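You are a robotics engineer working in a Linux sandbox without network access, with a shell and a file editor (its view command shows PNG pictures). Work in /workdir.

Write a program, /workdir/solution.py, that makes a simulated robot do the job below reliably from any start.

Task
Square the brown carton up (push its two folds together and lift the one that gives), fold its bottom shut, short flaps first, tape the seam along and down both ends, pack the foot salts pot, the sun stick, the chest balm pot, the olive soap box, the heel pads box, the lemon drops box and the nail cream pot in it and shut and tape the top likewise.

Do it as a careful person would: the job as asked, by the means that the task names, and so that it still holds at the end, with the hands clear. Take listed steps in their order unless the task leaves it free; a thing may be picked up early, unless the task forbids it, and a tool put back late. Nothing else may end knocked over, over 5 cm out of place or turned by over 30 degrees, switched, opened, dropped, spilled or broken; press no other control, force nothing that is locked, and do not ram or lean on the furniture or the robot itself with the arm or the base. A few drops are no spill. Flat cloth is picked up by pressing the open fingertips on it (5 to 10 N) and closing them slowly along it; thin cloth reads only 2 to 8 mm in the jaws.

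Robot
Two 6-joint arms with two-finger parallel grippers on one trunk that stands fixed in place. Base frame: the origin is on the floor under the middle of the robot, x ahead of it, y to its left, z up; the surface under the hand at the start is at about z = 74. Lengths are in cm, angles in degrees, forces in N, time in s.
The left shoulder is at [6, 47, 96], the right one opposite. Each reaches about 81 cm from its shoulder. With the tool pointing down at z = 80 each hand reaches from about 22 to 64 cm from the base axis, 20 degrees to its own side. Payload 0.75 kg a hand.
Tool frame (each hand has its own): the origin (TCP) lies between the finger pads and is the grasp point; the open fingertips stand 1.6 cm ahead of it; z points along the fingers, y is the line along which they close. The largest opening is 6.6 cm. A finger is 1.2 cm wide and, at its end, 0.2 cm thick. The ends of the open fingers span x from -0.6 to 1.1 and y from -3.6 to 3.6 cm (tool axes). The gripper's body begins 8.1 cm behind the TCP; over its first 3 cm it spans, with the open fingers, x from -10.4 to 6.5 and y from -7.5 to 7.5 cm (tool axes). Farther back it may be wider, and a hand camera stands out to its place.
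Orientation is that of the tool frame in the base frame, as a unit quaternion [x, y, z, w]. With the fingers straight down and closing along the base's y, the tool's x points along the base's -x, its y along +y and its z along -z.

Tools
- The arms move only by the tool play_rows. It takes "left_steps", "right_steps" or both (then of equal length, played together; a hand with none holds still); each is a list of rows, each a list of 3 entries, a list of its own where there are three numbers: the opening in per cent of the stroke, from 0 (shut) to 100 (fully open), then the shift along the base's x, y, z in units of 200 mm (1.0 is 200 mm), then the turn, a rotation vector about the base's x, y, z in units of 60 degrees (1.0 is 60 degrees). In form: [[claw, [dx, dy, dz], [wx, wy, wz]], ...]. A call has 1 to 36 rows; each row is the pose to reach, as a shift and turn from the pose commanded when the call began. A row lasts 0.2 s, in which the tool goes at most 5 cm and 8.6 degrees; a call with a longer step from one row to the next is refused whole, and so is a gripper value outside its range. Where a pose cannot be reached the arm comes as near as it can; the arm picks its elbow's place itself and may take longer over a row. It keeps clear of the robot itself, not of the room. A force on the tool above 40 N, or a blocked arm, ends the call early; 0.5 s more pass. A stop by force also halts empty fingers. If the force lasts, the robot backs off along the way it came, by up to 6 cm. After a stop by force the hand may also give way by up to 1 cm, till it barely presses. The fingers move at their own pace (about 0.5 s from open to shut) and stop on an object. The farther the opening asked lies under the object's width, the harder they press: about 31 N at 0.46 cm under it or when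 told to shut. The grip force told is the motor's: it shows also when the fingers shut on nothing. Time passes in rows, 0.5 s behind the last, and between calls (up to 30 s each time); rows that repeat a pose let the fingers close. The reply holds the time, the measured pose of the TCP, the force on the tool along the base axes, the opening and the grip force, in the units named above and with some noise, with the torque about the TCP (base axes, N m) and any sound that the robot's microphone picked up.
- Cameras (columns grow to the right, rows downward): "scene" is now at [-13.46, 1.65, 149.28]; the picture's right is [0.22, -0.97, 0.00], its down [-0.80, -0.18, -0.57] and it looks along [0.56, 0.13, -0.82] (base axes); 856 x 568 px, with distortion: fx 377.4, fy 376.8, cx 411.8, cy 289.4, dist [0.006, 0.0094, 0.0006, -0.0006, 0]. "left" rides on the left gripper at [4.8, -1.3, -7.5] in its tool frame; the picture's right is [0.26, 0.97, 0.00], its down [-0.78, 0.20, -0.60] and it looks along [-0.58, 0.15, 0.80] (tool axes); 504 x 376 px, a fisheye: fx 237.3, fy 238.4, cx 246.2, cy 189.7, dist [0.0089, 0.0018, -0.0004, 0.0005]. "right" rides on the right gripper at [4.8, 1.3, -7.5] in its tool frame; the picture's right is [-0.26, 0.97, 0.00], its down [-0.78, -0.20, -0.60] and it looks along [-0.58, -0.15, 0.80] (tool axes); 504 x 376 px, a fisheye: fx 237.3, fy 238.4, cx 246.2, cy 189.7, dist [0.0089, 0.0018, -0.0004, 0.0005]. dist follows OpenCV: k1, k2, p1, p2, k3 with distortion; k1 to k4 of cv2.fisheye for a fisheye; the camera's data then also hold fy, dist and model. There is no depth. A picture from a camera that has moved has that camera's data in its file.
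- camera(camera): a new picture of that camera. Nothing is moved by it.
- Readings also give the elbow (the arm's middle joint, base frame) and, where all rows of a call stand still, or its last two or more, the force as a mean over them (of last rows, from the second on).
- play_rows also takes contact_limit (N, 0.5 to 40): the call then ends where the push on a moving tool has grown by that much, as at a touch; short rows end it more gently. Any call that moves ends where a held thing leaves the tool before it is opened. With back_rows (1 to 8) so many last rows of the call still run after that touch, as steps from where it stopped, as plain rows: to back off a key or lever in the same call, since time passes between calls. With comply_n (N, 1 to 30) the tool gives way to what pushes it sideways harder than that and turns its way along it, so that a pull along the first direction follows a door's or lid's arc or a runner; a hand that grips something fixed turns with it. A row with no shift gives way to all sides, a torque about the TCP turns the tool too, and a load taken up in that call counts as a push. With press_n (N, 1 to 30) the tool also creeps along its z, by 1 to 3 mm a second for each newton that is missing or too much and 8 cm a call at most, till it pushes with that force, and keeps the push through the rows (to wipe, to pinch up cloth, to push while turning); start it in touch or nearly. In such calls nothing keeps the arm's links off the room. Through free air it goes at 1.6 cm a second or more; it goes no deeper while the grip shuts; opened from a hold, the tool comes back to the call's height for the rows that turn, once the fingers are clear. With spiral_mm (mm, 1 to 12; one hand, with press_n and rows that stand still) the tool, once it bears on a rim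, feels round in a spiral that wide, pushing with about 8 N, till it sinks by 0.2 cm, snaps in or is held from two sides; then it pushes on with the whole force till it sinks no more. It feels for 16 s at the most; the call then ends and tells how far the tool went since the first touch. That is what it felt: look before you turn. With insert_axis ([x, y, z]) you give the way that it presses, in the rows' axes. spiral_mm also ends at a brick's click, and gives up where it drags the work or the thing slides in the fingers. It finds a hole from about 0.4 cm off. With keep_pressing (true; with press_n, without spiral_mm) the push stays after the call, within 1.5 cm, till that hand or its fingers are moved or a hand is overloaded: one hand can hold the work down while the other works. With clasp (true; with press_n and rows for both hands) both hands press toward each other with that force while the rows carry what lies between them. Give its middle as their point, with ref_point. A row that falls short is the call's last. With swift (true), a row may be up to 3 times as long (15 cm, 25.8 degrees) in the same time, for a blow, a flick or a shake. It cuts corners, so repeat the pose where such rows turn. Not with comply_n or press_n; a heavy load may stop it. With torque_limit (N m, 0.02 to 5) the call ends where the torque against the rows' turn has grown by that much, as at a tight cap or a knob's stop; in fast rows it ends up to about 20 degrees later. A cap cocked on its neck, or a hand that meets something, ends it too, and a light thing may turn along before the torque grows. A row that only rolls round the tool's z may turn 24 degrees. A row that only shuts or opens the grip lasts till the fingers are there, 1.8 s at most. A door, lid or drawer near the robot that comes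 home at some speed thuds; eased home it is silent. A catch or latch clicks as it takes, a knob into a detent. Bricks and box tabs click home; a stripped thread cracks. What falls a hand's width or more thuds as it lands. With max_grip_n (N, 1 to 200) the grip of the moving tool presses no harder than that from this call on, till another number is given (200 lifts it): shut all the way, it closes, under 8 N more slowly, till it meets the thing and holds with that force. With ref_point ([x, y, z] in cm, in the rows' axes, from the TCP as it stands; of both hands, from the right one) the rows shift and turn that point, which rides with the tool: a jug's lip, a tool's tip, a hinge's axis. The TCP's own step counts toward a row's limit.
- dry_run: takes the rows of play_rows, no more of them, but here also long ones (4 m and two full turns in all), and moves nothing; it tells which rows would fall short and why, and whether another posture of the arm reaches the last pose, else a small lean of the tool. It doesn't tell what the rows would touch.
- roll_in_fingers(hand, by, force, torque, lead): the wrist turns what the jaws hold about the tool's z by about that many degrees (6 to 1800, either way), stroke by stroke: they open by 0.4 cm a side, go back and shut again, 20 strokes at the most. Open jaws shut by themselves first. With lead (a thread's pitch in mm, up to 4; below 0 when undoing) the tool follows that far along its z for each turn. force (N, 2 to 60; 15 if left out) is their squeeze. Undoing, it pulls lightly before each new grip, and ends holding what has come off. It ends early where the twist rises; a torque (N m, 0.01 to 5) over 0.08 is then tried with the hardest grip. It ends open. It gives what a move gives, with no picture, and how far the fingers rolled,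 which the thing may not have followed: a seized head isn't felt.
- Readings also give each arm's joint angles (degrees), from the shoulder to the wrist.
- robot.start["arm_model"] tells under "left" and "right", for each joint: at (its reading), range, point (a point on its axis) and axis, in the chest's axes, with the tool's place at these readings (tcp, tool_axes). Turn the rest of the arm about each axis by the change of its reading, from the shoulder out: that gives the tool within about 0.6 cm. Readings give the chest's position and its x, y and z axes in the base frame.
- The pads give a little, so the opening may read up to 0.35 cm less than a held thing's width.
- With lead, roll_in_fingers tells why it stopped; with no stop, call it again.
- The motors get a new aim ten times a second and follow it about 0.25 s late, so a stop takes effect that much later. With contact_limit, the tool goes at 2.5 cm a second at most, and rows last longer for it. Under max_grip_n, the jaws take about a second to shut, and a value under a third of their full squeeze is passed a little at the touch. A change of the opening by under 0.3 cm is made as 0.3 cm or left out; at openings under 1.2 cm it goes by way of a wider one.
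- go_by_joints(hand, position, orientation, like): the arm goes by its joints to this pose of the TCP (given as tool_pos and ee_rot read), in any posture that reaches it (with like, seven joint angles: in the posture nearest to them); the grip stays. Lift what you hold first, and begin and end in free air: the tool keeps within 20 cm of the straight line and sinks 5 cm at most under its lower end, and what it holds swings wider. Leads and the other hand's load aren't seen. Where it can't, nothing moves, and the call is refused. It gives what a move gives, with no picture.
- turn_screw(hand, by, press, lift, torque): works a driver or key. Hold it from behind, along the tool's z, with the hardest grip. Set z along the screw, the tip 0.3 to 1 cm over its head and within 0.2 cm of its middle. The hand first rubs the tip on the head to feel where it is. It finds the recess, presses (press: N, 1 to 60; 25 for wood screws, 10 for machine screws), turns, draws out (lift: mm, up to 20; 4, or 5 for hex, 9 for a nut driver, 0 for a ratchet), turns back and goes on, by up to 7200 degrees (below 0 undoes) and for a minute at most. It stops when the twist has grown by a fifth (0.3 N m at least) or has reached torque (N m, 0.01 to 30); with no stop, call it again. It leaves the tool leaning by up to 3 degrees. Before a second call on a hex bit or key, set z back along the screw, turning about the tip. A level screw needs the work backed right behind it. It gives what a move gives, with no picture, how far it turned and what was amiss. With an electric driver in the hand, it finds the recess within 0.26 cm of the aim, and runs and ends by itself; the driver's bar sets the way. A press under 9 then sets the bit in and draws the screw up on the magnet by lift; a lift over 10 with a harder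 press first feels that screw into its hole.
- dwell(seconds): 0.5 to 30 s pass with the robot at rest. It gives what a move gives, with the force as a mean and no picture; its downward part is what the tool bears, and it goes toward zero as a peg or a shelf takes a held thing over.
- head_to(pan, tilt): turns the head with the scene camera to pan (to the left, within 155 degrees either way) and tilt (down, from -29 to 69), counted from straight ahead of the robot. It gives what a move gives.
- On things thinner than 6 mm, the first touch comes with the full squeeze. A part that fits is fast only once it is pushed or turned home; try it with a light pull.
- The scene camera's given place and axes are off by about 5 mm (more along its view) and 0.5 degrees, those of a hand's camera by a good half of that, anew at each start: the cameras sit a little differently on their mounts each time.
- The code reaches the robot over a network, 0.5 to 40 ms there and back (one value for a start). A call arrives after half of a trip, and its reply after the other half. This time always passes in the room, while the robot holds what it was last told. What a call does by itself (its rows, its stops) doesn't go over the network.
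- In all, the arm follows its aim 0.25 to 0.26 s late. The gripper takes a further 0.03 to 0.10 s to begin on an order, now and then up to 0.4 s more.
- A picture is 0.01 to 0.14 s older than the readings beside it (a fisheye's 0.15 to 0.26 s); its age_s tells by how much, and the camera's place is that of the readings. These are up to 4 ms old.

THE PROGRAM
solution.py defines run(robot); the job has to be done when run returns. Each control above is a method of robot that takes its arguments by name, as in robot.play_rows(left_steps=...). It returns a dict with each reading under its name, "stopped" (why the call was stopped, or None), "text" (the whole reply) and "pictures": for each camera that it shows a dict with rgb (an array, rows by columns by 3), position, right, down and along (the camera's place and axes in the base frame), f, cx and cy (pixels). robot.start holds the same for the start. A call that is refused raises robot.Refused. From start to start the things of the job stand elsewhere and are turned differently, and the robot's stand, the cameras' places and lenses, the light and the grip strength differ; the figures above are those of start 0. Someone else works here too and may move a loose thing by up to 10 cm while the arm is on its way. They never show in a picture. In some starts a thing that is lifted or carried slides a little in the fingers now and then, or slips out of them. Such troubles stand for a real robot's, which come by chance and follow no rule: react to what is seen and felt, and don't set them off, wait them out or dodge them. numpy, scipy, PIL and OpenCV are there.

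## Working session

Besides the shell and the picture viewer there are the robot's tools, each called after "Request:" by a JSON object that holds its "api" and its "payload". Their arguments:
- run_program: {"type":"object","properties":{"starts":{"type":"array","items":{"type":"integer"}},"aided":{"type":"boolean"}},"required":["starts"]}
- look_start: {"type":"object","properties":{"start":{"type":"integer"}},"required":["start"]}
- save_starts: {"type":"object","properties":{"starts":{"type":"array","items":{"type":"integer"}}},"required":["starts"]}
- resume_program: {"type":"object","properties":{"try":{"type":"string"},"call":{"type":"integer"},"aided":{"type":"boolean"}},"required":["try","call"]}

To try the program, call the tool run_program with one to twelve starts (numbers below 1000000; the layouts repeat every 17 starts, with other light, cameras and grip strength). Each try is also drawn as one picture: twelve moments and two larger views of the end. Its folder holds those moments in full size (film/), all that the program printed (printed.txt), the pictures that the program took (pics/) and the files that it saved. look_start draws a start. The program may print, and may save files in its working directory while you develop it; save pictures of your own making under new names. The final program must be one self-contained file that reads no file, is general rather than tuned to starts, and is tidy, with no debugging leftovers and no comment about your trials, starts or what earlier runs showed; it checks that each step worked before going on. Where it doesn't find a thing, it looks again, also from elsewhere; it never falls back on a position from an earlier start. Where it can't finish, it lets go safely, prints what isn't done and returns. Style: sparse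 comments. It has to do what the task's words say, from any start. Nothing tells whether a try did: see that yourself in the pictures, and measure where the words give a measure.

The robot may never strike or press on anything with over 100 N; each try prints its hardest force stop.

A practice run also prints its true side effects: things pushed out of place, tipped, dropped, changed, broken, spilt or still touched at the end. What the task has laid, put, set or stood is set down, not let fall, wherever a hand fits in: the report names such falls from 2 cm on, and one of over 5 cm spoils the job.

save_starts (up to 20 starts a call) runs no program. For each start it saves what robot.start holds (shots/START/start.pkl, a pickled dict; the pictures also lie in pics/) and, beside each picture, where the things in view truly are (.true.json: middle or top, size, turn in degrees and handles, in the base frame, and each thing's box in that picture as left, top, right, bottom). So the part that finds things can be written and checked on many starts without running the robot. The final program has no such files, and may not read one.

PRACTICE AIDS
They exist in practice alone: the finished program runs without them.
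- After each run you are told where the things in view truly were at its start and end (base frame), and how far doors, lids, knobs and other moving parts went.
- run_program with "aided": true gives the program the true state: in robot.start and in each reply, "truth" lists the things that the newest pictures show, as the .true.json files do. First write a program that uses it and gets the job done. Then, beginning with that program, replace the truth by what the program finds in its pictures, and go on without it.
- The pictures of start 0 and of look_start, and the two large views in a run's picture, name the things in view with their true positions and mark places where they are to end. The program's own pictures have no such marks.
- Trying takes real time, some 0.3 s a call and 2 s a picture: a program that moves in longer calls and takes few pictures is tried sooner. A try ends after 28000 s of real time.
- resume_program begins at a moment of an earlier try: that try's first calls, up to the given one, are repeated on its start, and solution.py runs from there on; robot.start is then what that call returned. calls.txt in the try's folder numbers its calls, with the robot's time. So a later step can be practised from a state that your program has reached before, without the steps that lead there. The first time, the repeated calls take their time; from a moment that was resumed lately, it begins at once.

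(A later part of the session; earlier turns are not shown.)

```bash
cd /workdir && ls && wc -l src/*.py && cat src/a_geom.py src/b_space.py
```

```text
L.py
c1.py
c10.py
c11.py
c12.py
c13.py
c14.py
c15.py
c2.py
c3.py
c4.py
c5.py
c6.py
c7.py
c8.py
c9.py
cal62.pkl
cal62b.pkl
e2.py
fake.py
lib0.py
mk2.py
mont.py
old
pics
runs
shots
solution.py
src
start0
t1.py
tools.py
v
   88 src/a_geom.py
  168 src/b_space.py
  305 src/c_arm.py
   87 src/d_fit.py
   52 src/dev.py
  128 src/e_calib.py
  193 src/f_items.py
  129 src/g_bench.py
  170 src/h_goods.py
    6 src/j_job.py
 1326 total
"""Squares up, folds, tapes, packs and seals a carton with two soft arms. Units: cm, degrees, N."""
import functools
import itertools
import math
from collections import namedtuple

import cv2
import numpy as np
from scipy.optimize import least_squares
from scipy.spatial.distance import cdist
from scipy.spatial.transform import Rotation

SIDE = {'left': 1, 'right': -1}
X, Y, Z = np.eye(3)
Pose = namedtuple('Pose', 'p R grip push', defaults=(None, None))


class Failed(Exception):
    pass


# ---------------------------------------------------------------- geometry

def vec(*a):
    return np.array(a, float)


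def unit(v):
    return np.asarray(v, float) / np.linalg.norm(v)


def sin(a):
    return np.sin(np.radians(a))


def cos(a):
    return np.cos(np.radians(a))


def atan(y, x):
    return np.degrees(np.arctan2(y, x))


def wrap(a, period=360):
    return (a + period / 2) % period - period / 2


def turn(rotvec):
    return Rotation.from_rotvec(np.radians(rotvec)).as_matrix()


def turn_of(R):
    return np.degrees(Rotation.from_matrix(R).as_rotvec())


def rx(a):
    c, s = math.cos(math.radians(a)), math.sin(math.radians(a))
    return np.array([[1, 0, 0], [0, c, -s], [0, s, c]])


def ry(a):
    c, s = math.cos(math.radians(a)), math.sin(math.radians(a))
    return np.array([[c, 0, s], [0, 1, 0], [-s, 0, c]])


def rz(a):
    c, s = math.cos(math.radians(a)), math.sin(math.radians(a))
    return np.array([[c, -s, 0], [s, c, 0], [0, 0, 1]])


def frame(z, y):
    z = unit(z)
    y = unit(y - z * (y @ z))
    return np.column_stack([np.cross(y, z), y, z])


DOWN = frame(-Z, Y)
TIP = 1.6


def tip_at(point, R, grip=None, push=None):
    return Pose(np.asarray(point, float) - TIP * R[:, 2], R, grip, push)


def shifted(pose, by):
    return pose._replace(p=pose.p + by)




# ---------------------------------------------------------------- clearance

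TABLE, BOARD = 74.0, 74.9
Block = namedtuple('Block', 'centre axes half')
CUBE = np.array(list(itertools.product((-1, 1), repeat=3)))
PALM = np.array([(x, y, -9.6, 1.5) for x in (-1, 1) for y in np.linspace(-5.8, 5.8, 6)] +
                [(3, 0, -9.6, 1.6), (5.1, 0, -8.4, 1.9), (-5, 0, -13.5, 1.6), (-8.4, 0, -12, 2.5), (-10, 0, -13.3, 2.5),
                 (0, 0, -13, 3.2), (0, 0, -16.5, 3.4), (0, 0, -20, 3.8)])
FINGERS = np.array([(x * (.5 + .13 * d), y * (.1 + .2 * d), TIP - d, .1 + .2 * d)
                    for d in (.1, 1, 2, 3.2, 4.6, 6.4) for y in (1, -1) for x in (1, -1)])


def between_corners(low, high):
    return Block((vec(*low) + high) / 2, np.eye(3), (vec(*high) - low) / 2)


def furniture(middle):
    """Table, platform, the arms' feet and the booth's walls, for a booth round that y."""
    return [between_corners(*corners) for corners in (
        ((-50, -99, 0), (120, 99, TABLE)), ((-50, -99, 0), (18.8, 99, 83.3)),
        ((0, 40, 0), (13, 54, 99)), ((0, -54, 0), (13, -40, 99)),
        ((-50, middle + 62.5, 0), (120, 150, 200)), ((-50, -150, 0), (120, middle - 62.5, 200)))]


def hand_balls(pose, grip, fingers=True):
    """The hand as balls, each a row of its middle and radius."""
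    balls = np.vstack([PALM, FINGERS + np.outer(np.sign(FINGERS[:, 1]), (0, grip / 2, 0, 0))]) if fingers else PALM
    return carried(balls, pose)


def carried(balls, pose):
    return np.column_stack([pose.p + balls[:, :3] @ pose.R.T, balls[:, 3]])


def padded(balls):
    """All but the fingers keep some more distance."""
    return balls + np.outer(balls[:, 3] > 1.45, (0, 0, 0, .7))


def gap(balls, blocks):
    if not blocks:
        return np.inf
    centre, axes, half = map(np.array, zip(*blocks))
    d = np.abs((balls[:, :3] - centre[:, None]) @ axes) - half[:, None]
    return (np.sqrt((np.maximum(d, 0) ** 2).sum(2)) + np.minimum(d.max(2), 0) - balls[:, 3]).min()


def gap_between(a, b):
    return (cdist(a[:, :3], b[:, :3]) - a[:, 3:] - b[:, 3]).min()


def route(free, a, b):
    """Joint postures from a to b between which the arm is free, or None."""
    def clear(u, v):
        n = math.ceil(np.abs(v - u).max() / 2.5) + 1
        return all(free(u + (v - u) * i / n) for i in sorted(range(1, n), key=lambda i: -(i & -i)))

    def length(*way):
        return np.linalg.norm(np.diff([a, *way, b], axis=0) * (2, 2, 2, 1, 1, .5), axis=1).sum()

    if clear(a, b):
        return [b]
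    rng = np.random.default_rng(0)
    spread = rng.uniform(6, 35, (500, 1)) * (1, 1, 1, 1.3, 1.3, 1.5)
    vias = a + (b - a) * rng.uniform(-.1, 1.1, (500, 1)).clip(0, 1) + rng.normal(0, spread)
    from_a, to_b = [], []
    for via in sorted(filter(free, vias), key=length):
        first, second = clear(a, via), clear(via, b)
        if first and second:
            return [via, b]
        from_a += [via] * first
        to_b += [via] * second
        if min(len(from_a), len(to_b)) > 15:
            break
    for u, v in sorted(itertools.product(from_a[:20], to_b[:20]), key=lambda pair: length(*pair)):
        if clear(u, v):
            return [u, v, b]
    return None


# ---------------------------------------------------------------- cameras

UNSEEN = .4


def lens(side):
    """A hand camera's place and axes (right, down, along) in the tool frame."""
    k = SIDE[side]
    return vec(4.8, -1.3 * k, -7.5), upright(np.column_stack([(.26 * k, .97, 0), (-.78, .2 * k, -.6), (-.58, .15 * k, .8)]))


def upright(axes):
    u, _, v = np.linalg.svd(axes)
    return u @ v


def disc(radius):
    return cv2.getStructuringElement(cv2.MORPH_ELLIPSE, (2 * radius + 1,) * 2)


class View:
    def __init__(self, picture, wood=None):
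        self.rgb, self.wood, self.hues = picture['rgb'], wood, {}
        self.p = vec(*picture['position'])
        self.R = upright(np.column_stack([picture[k] for k in ('right', 'down', 'along')]))
        self.focal = vec(picture['f'], picture['fy'])
        self.middle = vec(picture['cx'], picture['cy'])
        self.dist = vec(*picture['dist'])
        self.fisheye = picture['model'] == 'fisheye'
        level = np.log(cv2.GaussianBlur(self.rgb.astype(np.float32), (0, 0), .7) + 12)
        red, green, blue = np.moveaxis(level, -1, 0)
        self.tone = np.dstack([level.mean(2), 2 * (red - green), 1.5 * (green - blue)])
        dark = self.rgb.max(2) < .36 * np.percentile(self.rgb.max(2), 90)
        self.clear = 1 - cv2.dilate(cv2.morphologyEx(dark.astype(np.uint8), cv2.MORPH_OPEN, disc(5)), disc(3))

    def slopes(self):
        dx, dy = (cv2.Sobel(self.tone, cv2.CV_32F, *order, scale=1 / 8) * self.clear[..., None] for order in ((1, 0), (0, 1)))
        return np.dstack([(dx * dx).sum(2), (dx * dy).sum(2), (dy * dy).sum(2)])

    def shares(self):
        return hue_maps(self, self.wood)

    def hue(self, names):
        """How far each pixel has one of these hues; where something else is in front, that is left open."""
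        if names not in self.hues:
            share = sum(self.shares[name] for name in names) + UNSEEN * sum(self.shares[name] for name in GAUDY - set(names))
            self.hues[names] = np.where(self.clear, share, np.float32(UNSEEN))
        return self.hues[names]

    def hide(self, *blocks):
        for block in blocks:
            corners = block.centre + (CUBE * block.half) @ block.axes.T
            if ((corners - self.p) @ self.R[:, 2] > 1).all():
                cv2.fillConvexPoly(self.clear, cv2.convexHull(self.project(corners).astype(np.int32)), 0)

    def nudged(self, error):
        return self.p + error[:3], turn(error[3:]) @ self.R

    def project(self, points, eye=None):
        p, R = eye or (self.p, self.R)
        x, y, z = np.moveaxis((np.asarray(points, float) - p) @ R, -1, 0)
        k = self.dist
        if self.fisheye:
            r = np.hypot(x, y) + 1e-9
            t = np.arctan2(r, z)
            s = t * (1 + t ** 2 * (k[0] + t ** 2 * (k[1] + t ** 2 * (k[2] + t ** 2 * k[3])))) / r
            u, v = x * s, y * s
        else:
            x, y = x / np.maximum(z, 1e-3), y / np.maximum(z, 1e-3)
            r2 = np.minimum(x * x + y * y, 4)
            s = 1 + r2 * (k[0] + r2 * (k[1] + r2 * k[4]))
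            u = x * s + 2 * k[2] * x * y + k[3] * (r2 + 2 * x * x)
            v = y * s + k[2] * (r2 + 2 * y * y) + 2 * k[3] * x * y
        return np.stack([u, v], -1) * self.focal + self.middle

    def rays(self, pixels):
        K = np.array([[self.focal[0], 0, self.middle[0]], [0, self.focal[1], self.middle[1]], [0, 0, 1]])
        undo = cv2.fisheye.undistortPoints if self.fisheye else cv2.undistortPoints
        flat = undo(np.asarray(pixels, float).reshape(-1, 1, 2), K, self.dist)[:, 0]
        return np.column_stack([flat, np.ones(len(flat))]) @ self.R.T

    def on_level(self, pixels, z):
        d = self.rays(pixels)
        return self.p + d * ((z - self.p[2]) / d[:, 2:])
```

```bash
cd /workdir && cat src/c_arm.py src/d_fit.py
```

```text
# ---------------------------------------------------------------- arms

LOW = vec(-175, -104, 14, -175, -105, -175)
HIGH = vec(175, 70, 178, 175, 126, 175)
FRICTION = vec(.13, .66, .38, .15, .18, .2)
STIFFNESS = np.radians(vec(80, 80, 80, 40, 40, 10))
STROKE = 6.59
SPEED, SPIN = 3.5, 7.5
STRAIGHT_WRIST = 9


def forward(side, q):
    """Tool position, tool axes and the six joints' axes and places."""
    k = -SIDE[side]
    R0 = rz(k * q[0])
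    R1 = R0 @ ry(q[1])
    R2 = R1 @ ry(q[2])
    R3 = R2 @ rz(k * q[3])
    R5 = R3 @ ry(q[4]) @ rz(k * q[5])
    shoulder = vec(6, -47 * k, 96)
    elbow = shoulder + R1 @ (5.955, 0, 30)
    wrist = elbow + 30 * R2[:, 2]
    axes = np.array([k * Z, R0[:, 1], R0[:, 1], k * R2[:, 2], R3[:, 1], k * R5[:, 2]])
    return wrist + 20 * R5[:, 2], R5, axes, np.array([shoulder, shoulder, elbow, wrist, wrist, wrist])


def inverse(side, p, R):
    """The joint angles that reach a pose, with the wrist bent either way."""
    w = p - 20 * R[:, 2] - vec(6, 47 * SIDE[side], 96)
    upper, fore = 30.585, 30.0
    c = (w @ w - upper ** 2 - fore ** 2) / (2 * upper * fore)
    if c > 1:
        return []
    bend = math.degrees(math.acos(max(-1, c)))
    q0 = atan(w[1], w[0])
    q1 = atan(math.hypot(w[0], w[1]), w[2]) - atan(fore * sin(bend), upper + fore * cos(bend)) - 11.22
    q2 = bend + 11.22
    M = (rz(q0) @ ry(q1 + q2)).T @ R
    q3, q4, q5 = atan(M[1, 2], M[0, 2]), atan(math.hypot(M[0, 2], M[1, 2]), M[2, 2]), atan(M[2, 1], -M[2, 0])
    k = -SIDE[side]
    return [vec(k * q0, q1, q2, k * q3 + flip, sign * q4, k * q5 + flip) for sign, flip in ((1, 0), (-1, 180))]


def room(q):
    return min((q - LOW).min(), (HIGH - q).min())


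def between(a, b, t):
    push = None
    if a.push is not None or b.push is not None:
        f0, f1 = (np.zeros(3) if e.push is None else e.push[0] for e in (a, b))
        push = f0 + (f1 - f0) * t, (b.push or a.push)[1]
    return Pose(a.p + (b.p - a.p) * t, turn(turn_of(b.R @ a.R.T) * t) @ a.R, b.grip, push)


def pushing(pose):
    return 0 if pose.push is None else np.linalg.norm(pose.push[0])


def steps_between(a, b, speed=SPEED, spin=SPIN):
    return max(1, math.ceil(max(np.linalg.norm(b.p - a.p) / speed, np.linalg.norm(turn_of(b.R @ a.R.T)) / spin) - 1e-6))


def filled(way):
    return [between(a, b, t) for a, b in zip(way, way[1:]) for t in np.linspace(0, 1, steps_between(a, b) + 1)[1:]]


class Arm:
    """One arm. Poses are true ones; commands lead them by the sag, friction and push that the soft joints need."""

    def __init__(self, side, reading):
        self.side, self.sign = side, SIDE[side]
        self.offset, self.mount, self.bias = np.zeros((3, 6))
        self.empty()
        self.read(reading)
        self.grip = self.opening
        self.restart()

    def empty(self):
        self.load, self.span, self.holds = None, 0, np.zeros((0, 4))

    def read(self, reading):
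        self.joints = np.delete(vec(*reading[self.side + '_joint angles']), 2)
        self.opening = reading[self.side + '_opening']

    def restart(self):
        self.sent = Pose(*forward(self.side, self.joints)[:2])
        self.q, self.aim, self.slip, self.adrift = self.joints, self.pose, np.zeros(6), True

    def pose_at(self, q):
        return Pose(*forward(self.side, q + self.offset)[:2])

    @property
    def pose(self):
        return self.pose_at(self.joints)

    @property
    def tip(self):
        return self.pose.p + TIP * self.pose.R[:, 2]

    def postures(self, pose, least=0):
        return [q for q in (wrap(q - self.offset) for q in inverse(self.side, pose.p, pose.R)) if room(q) > least]

    def posture(self, pose, near, least=0):
        return min(self.postures(pose, least), key=lambda q: np.abs(q - near).max(), default=None)

    def follow(self, q, way):
        """The postures along poses that come after q, and how far they stay from the joints' ends and from a flip."""
        postures, least = [q], room(q)
        for pose in filled([self.pose_at(q), *way]):
            following = self.posture(pose, q, -180)
            if following is None or following[4] * q[4] < 0:
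                return postures, -99
            least, q = min(least, room(following), 45 - np.abs(following - q).max()), following
            postures.append(q)
        return postures, least

    def balls(self, q, grip=None):
        p, R, _, places = forward(self.side, q + self.offset)
        forearm = np.column_stack([places[2] + np.outer(np.arange(7) / 7, places[3] - places[2]), [5.3] + [3.8] * 6])
        pose = Pose(p, R)
        return np.vstack([hand_balls(pose, max(self.span, self.grip if grip is None else grip)), forearm, carried(self.holds, pose)])

    def eye(self, view, joints, errors=None):
        """Where the hand's camera truly was for a view."""
        offset, mount = (self.offset, self.mount) if errors is None else (errors[:6], errors[6:])
        (p0, R0), (p, R) = forward(self.side, joints)[:2], forward(self.side, joints + offset)[:2]
        return p + R @ (R0.T @ (view.p - p0) + mount[:3]), R @ turn(mount[3:]) @ R0.T @ view.R

    def give(self, q, force, point):
        """How far the joints yield to a force on a point of the tool."""
        p, R, axes, places = forward(self.side, q + self.offset)
        return np.cross(axes, p + R @ point - places) @ force / 100 / STIFFNESS

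    def sag(self, q):
        sag = self.bias + vec(0, .026 * (q[1] - 8), .25, 0, 0, 0)
        return sag if self.load is None else sag + self.give(q, -self.load[0] * Z, self.load[1])

    def command(self, pose):
        q = self.posture(pose, self.q, -3)
        self.slip = np.clip(self.slip + (q - self.q) / .25, -1, 1)
        self.q, self.aim = q, pose
        if pose.grip is not None:
            self.grip = pose.grip
        lead = FRICTION * self.slip - self.sag(q)
        if pose.push is not None:
            lead += self.give(q, *pose.push)
        return Pose(*forward(self.side, q + lead)[:2], self.grip)

    def learn(self):
        """In free air: takes the error that is left into the bias, and returns it in cm."""
        error = self.joints - self.q
        if np.abs(error).max() < 6:
            self.bias = self.bias + error
            self.slip = np.where(np.abs(error) > .15, -np.sign(error), self.slip)
        return np.linalg.norm(self.pose.p - self.aim.p)


class Body:
    def __init__(self, robot):
        self.robot = robot
        self.arms = {side: Arm(side, robot.start) for side in SIDE}
        self.left, self.right = self.arms['left'], self.arms['right']
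        self.head = np.zeros(6)
        self.furniture = furniture(0)
        self.things, self.wood = {}, {}
        self.sounds = []

    def other(self, arm):
        return self.right if arm is self.left else self.left

    def obstacles(self, *but):
        return self.furniture + [block for name, block in self.things.items() if name not in but]

    def take(self, reply):
        cut_short = bool(reply['stopped']) or any('out of reach' in key for key in reply)
        for arm in self.arms.values():
            arm.read(reply)
            if cut_short:
                arm.restart()
        self.sounds += str(reply.get('heard') or '').replace(',', ' ').split()
        return not cut_short

    def go(self, speed=SPEED, spin=SPIN, hold=0, options=None, **ways):
        """Moves straight through poses, given for left, right or both. Ways of equal length keep step."""
        ways = {s: [self.arms[s].aim] + ([w] if isinstance(w, Pose) else list(w)) for s, w in ways.items()}
        counts = {s: [max(steps_between(a, b, speed, spin), math.ceil((pushing(b) - pushing(a)) / 2))
                      for a, b in zip(w, w[1:])] for s, w in ways.items()}
        if len({len(w) for w in ways.values()}) == 1:
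            counts = dict.fromkeys(ways, np.max(list(counts.values()), 0))
        poses = {s: [between(a, b, (i + 1) / n) if i + 1 < n else b for a, b, n in zip(w, w[1:], counts[s]) for i in range(n)]
                 for s, w in ways.items()}
        for s, way in poses.items():
            for pose in way:
                if not self.arms[s].postures(pose, -3):
                    raise Failed(f'the {s} arm does not reach {pose.p.round()}')
        last = {s: self.arms[s].sent for s in ways}
        rows = []
        for i in range(max(map(len, poses.values())) + hold):
            now = {s: self.arms[s].command(w[min(i, len(w) - 1)]) for s, w in poses.items()}
            n = max(steps_between(last[s], now[s], 4.9, 8.4) for s in now)
            rows += [{s: between(last[s], now[s], (j + 1) / n) for s in now} for j in range(n)]
            last = now
        return all(self.play(rows[i:i + 36], options or {}) for i in range(0, len(rows), 36))

    def move(self, arm, way, **how):
        return self.go(**{arm.side: way}, **how)

    def play(self, rows, options):
        steps = {}
        for side in rows[0]:
            sent = self.arms[side].sent
            steps[side + '_steps'] = [[float(np.clip(100 * r[side].grip / STROKE, 0, 100)),
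                                       ((r[side].p - sent.p) / 20).tolist(),
                                       (turn_of(r[side].R @ sent.R.T) / 60).tolist()] for r in rows]
        reply = self.robot.play_rows(**steps, **options)
        for side, row in rows[-1].items():
            self.arms[side].sent = row
        return self.take(reply)

    def settle(self, *arms, within=.2):
        for _ in range(2):
            off = [arm for arm in arms if arm.learn() > within]
            if not off:
                break
            self.go(**{arm.side: arm.aim for arm in off})

    def hop(self, arm, q):
        """A short move by the joints: it crosses the straight wrist, and makes the commanded pose known again."""
        p, R = forward(arm.side, q)[:2]
        try:
            done = self.take(self.robot.go_by_joints(hand=arm.side, position=p.tolist(), like=np.insert(q, 2, 0).tolist(),
                                                     orientation=Rotation.from_matrix(R).as_quat().tolist()))
        except self.robot.Refused:
            return False
        if done:
            arm.sent, arm.q, arm.aim, arm.bias, arm.adrift = Pose(p, R), q, arm.pose_at(q), np.zeros(6), False
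        return done

    def best_posture(self, arm, pose, ahead=()):
        """The posture at a pose that suits the poses ahead, with its worth."""
        walls = self.furniture[-4:]
        options = [(-99, None)]
        for q in arm.postures(pose):
            postures, least = arm.follow(q, ahead)
            if least > 0 and min(gap(arm.balls(posture), walls) for posture in postures[::2]) > .5:
                options.append((min(least, 15) - np.abs(q - arm.q).max() / 40, q))
        return max(options, key=lambda option: option[0])

    def travel(self, arm, pose, ahead=()):
        """Goes to a pose round everything that is known."""
        goal = self.best_posture(arm, pose, ahead)[1]
        if goal is None:
            raise Failed(f'the {arm.side} arm does not reach {pose.p.round()}')
        blocks, other = self.obstacles(), self.other(arm).balls(self.other(arm).q)
        grip = arm.grip if pose.grip is None else pose.grip
        if np.abs(goal - arm.q).max() < .5 and grip == arm.grip:
            return

        def clearance(q):
            balls = arm.balls(q, grip)
            return min(gap(balls, blocks), gap_between(balls, other) - 1)

        ends = [(q, clearance(q) - .3) for q in (arm.q, goal)]

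        def free(q):
            most, pace = (10, 3) if abs(q[4]) < STRAIGHT_WRIST else (3, 15)
            need = min(most, *(least + np.abs(q - end).max() / pace for end, least in ends))
            return room(q) > min(2, room(arm.q), room(goal)) - .1 and clearance(q) > need

        stops = route(free, arm.q, goal)
        if stops is None:
            raise Failed(f'the {arm.side} arm finds no way to {pose.p.round()}')
        way = [a + (b - a) * t for a, b in zip([arm.q] + stops, stops)
               for t in np.linspace(0, 1, math.ceil(np.abs(b - a).max() / 1.5) + 1)[1:]] or [goal]
        if np.abs(goal - arm.q).max() > 30:
            arm.bias = np.zeros(6)
        if not self.along(arm, way, grip):
            raise Failed(f'the {arm.side} arm was stopped on its way')
        if arm.adrift:
            self.hop(arm, goal)
        self.move(arm, pose)

    def along(self, arm, way, grip):
        poses, last = [], arm.q
        for q, following in zip(way, way[1:] + [None]):
            if following is not None and abs(q[4]) < STRAIGHT_WRIST:
                continue
            pose = arm.pose_at(q)._replace(grip=grip)
            if q[4] * last[4] < 0 or np.abs(q - last).max() > 14:
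                if (poses and not self.move(arm, poses)) or not self.hop(arm, q):
                    return False
                poses, last = [], q
            elif following is None or abs(following[4]) < STRAIGHT_WRIST or np.abs(following - last).max() > 12 or \
                    steps_between(arm.pose_at(last), arm.pose_at(following), 4.4, 8) > 1:
                poses, last = poses + [pose], q
        return not poses or self.move(arm, poses, speed=4.5, spin=8.1)

    def look(self, arm=None):
        camera = arm.side if arm else 'scene'
        view = View(self.robot.camera(camera=camera)['pictures'][camera], self.wood.get(camera))
        view.p, view.R = arm.eye(view, arm.joints) if arm else view.nudged(self.head)
        return view


# ---------------------------------------------------------------- fitting edges to pictures

STEP, LINE, EITHER = 0, 1, 2
Edges = namedtuple('Edges', 'points kind')
Sketch = namedtuple('Sketch', 'view pixels kind shown')


def edges(lines):
    """Cuts lines (start, end, kind, number of pieces) into pieces, each with its start, middle and end."""
    points = [np.add(a, np.subtract(b, a) * ((np.arange(n)[:, None] + (0, .5, 1)) / n)[..., None]) for a, b, _, n in lines]
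    return Edges(np.concatenate(points), np.repeat([line[2] for line in lines], [line[3] for line in lines]))


def sketch(view, pieces, shown=1, eye=None):
    p, R = eye or (view.p, view.R)
    return Sketch(view, view.project(pieces.points, eye), pieces.kind, shown * ((pieces.points[:, 1] - p) @ R[:, 2] > 3))


def responses(drawn, reach):
    """For each piece, its normal, and how much the picture looks like its edge at each half pixel's offset."""
    a, middle, b = np.moveaxis(drawn.pixels, 1, 0)
    length = np.linalg.norm(b - a, axis=1)
    normal = (b - a)[:, ::-1] * (1, -1) / (length[:, None] + 1e-6)
    t = np.linspace(-.85, .85, 8)[:, None]
    along = middle[:, None] + (b - a)[:, None] * t / 2 + ((a + b) / 2 - middle)[:, None] * t ** 2
    offsets = np.arange(-reach - 3, reach + 3.1, .5)
    grid = (along[:, :, None] + normal[:, None, None] * offsets[:, None]).astype(np.float32).reshape(-1, len(offsets), 2)
    seen = cv2.remap(drawn.view.clear, grid, None, cv2.INTER_NEAREST).reshape(len(a), 8, -1)
    tone = cv2.remap(drawn.view.tone, grid, None, cv2.INTER_LINEAR).reshape(len(a), 8, -1, 3)
    seen = seen[:, :, :-12] * seen[:, :, 12:]
    step = np.linalg.norm(((tone[:, :, 8:-4] - tone[:, :, 4:-8]) * seen[..., None]).mean(1), axis=2) * 1.3
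    light = tone[..., 0]
    line = ((np.minimum(light[:, :, :-12], light[:, :, 12:]) - light[:, :, 6:-6]) * seen).mean(1).clip(0) * 2
    strength = np.choose(drawn.kind[:, None], [step, line, np.maximum(step, 1.5 * line)])
    near = cv2.dilate(strength, np.ones((1, 11), np.uint8)) + 1e-4
    weight = drawn.shown * np.clip(length / 8, 0, 1)
    return normal, (strength / near) ** 3 * near / (near + .08) * weight[:, None]


def linearised(model, x, spread, reach):
    drawn = model(x)
    normal, table = map(np.vstack, zip(*(responses(d, reach) for d in drawn)))
    middles = [np.vstack([d.pixels[:, 1] for d in sketches])
               for sketches in [drawn] + [model(x + .05 * step) for step in np.diag(spread)]]
    return ((np.array(middles[1:]) - middles[0]) * normal).sum(2).T / .05, table.astype(np.float32)


def search(model, guess, spread, reach=24):
    """The numbers, near a guess, with which the model's edges lie best on the pictures, and each piece's score."""
    rng = np.random.default_rng(0)
    guess, spread = np.asarray(guess, float), np.asarray(spread, float)
    x, one = guess, np.eye(len(guess))
    for limit, size in ((reach, 3000), (7, 400)):
        J, table = linearised(model, x, spread, limit)
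        used = table.max(1) > 0
        if not used.any():
            break
        J, table = J[used], np.pad(table[used], ((0, 0), (1, 1)))
        stiffness = J.T @ J / len(J)
        crowd = rng.multivariate_normal(0 * x, np.linalg.inv(one + stiffness / (limit / 2.5) ** 2), size)
        for blur in np.repeat(np.geomspace(limit / 6, .6, 5), 2):
            soft = cv2.GaussianBlur(table, (0, 1), 2 * blur) * (1 + blur) ** .5
            at = np.clip(np.rint(2 * (crowd @ J.T + limit) + 1), 0, table.shape[1] - 1).astype(int)
            score = soft[np.arange(len(J)), at].sum(1) - .5 * ((crowd + (x - guess) / spread) ** 2).sum(1)
            best = crowd[np.argsort(-score)[:40]]
            jitter = rng.multivariate_normal(0 * x, np.linalg.inv(4 * one + stiffness / blur ** 2 * len(x)), 400)
            crowd = np.vstack([best, best[(40 * rng.random(400) ** 2).astype(int)] + jitter])
        x = x + best[:5].mean(0) * spread
    return refine(model, x, guess, spread)


def refine(model, x, guess, spread, rounds=3):
    offsets = np.arange(-4, 4.1, .5)
    for _ in range(rounds):
        J, table = linearised(model, x, spread, 4)
        near = table * np.exp(-offsets ** 2 / 18)
        peak = near.argmax(1)
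        around = table ** 2 * (np.abs(offsets - offsets[peak, None]) < 1.1)
        off = around @ offsets / (around.sum(1) + 1e-9)
        step = np.zeros(len(x))
        for _ in range(4):
            score = table[np.arange(len(table)), peak] / (1 + (off - J @ step) ** 2 / 2)
            step = np.linalg.solve(J.T * score @ J + np.eye(len(x)), J.T * score @ off - (x - guess) / spread)
        x = x + step * spread
    return x, score
```

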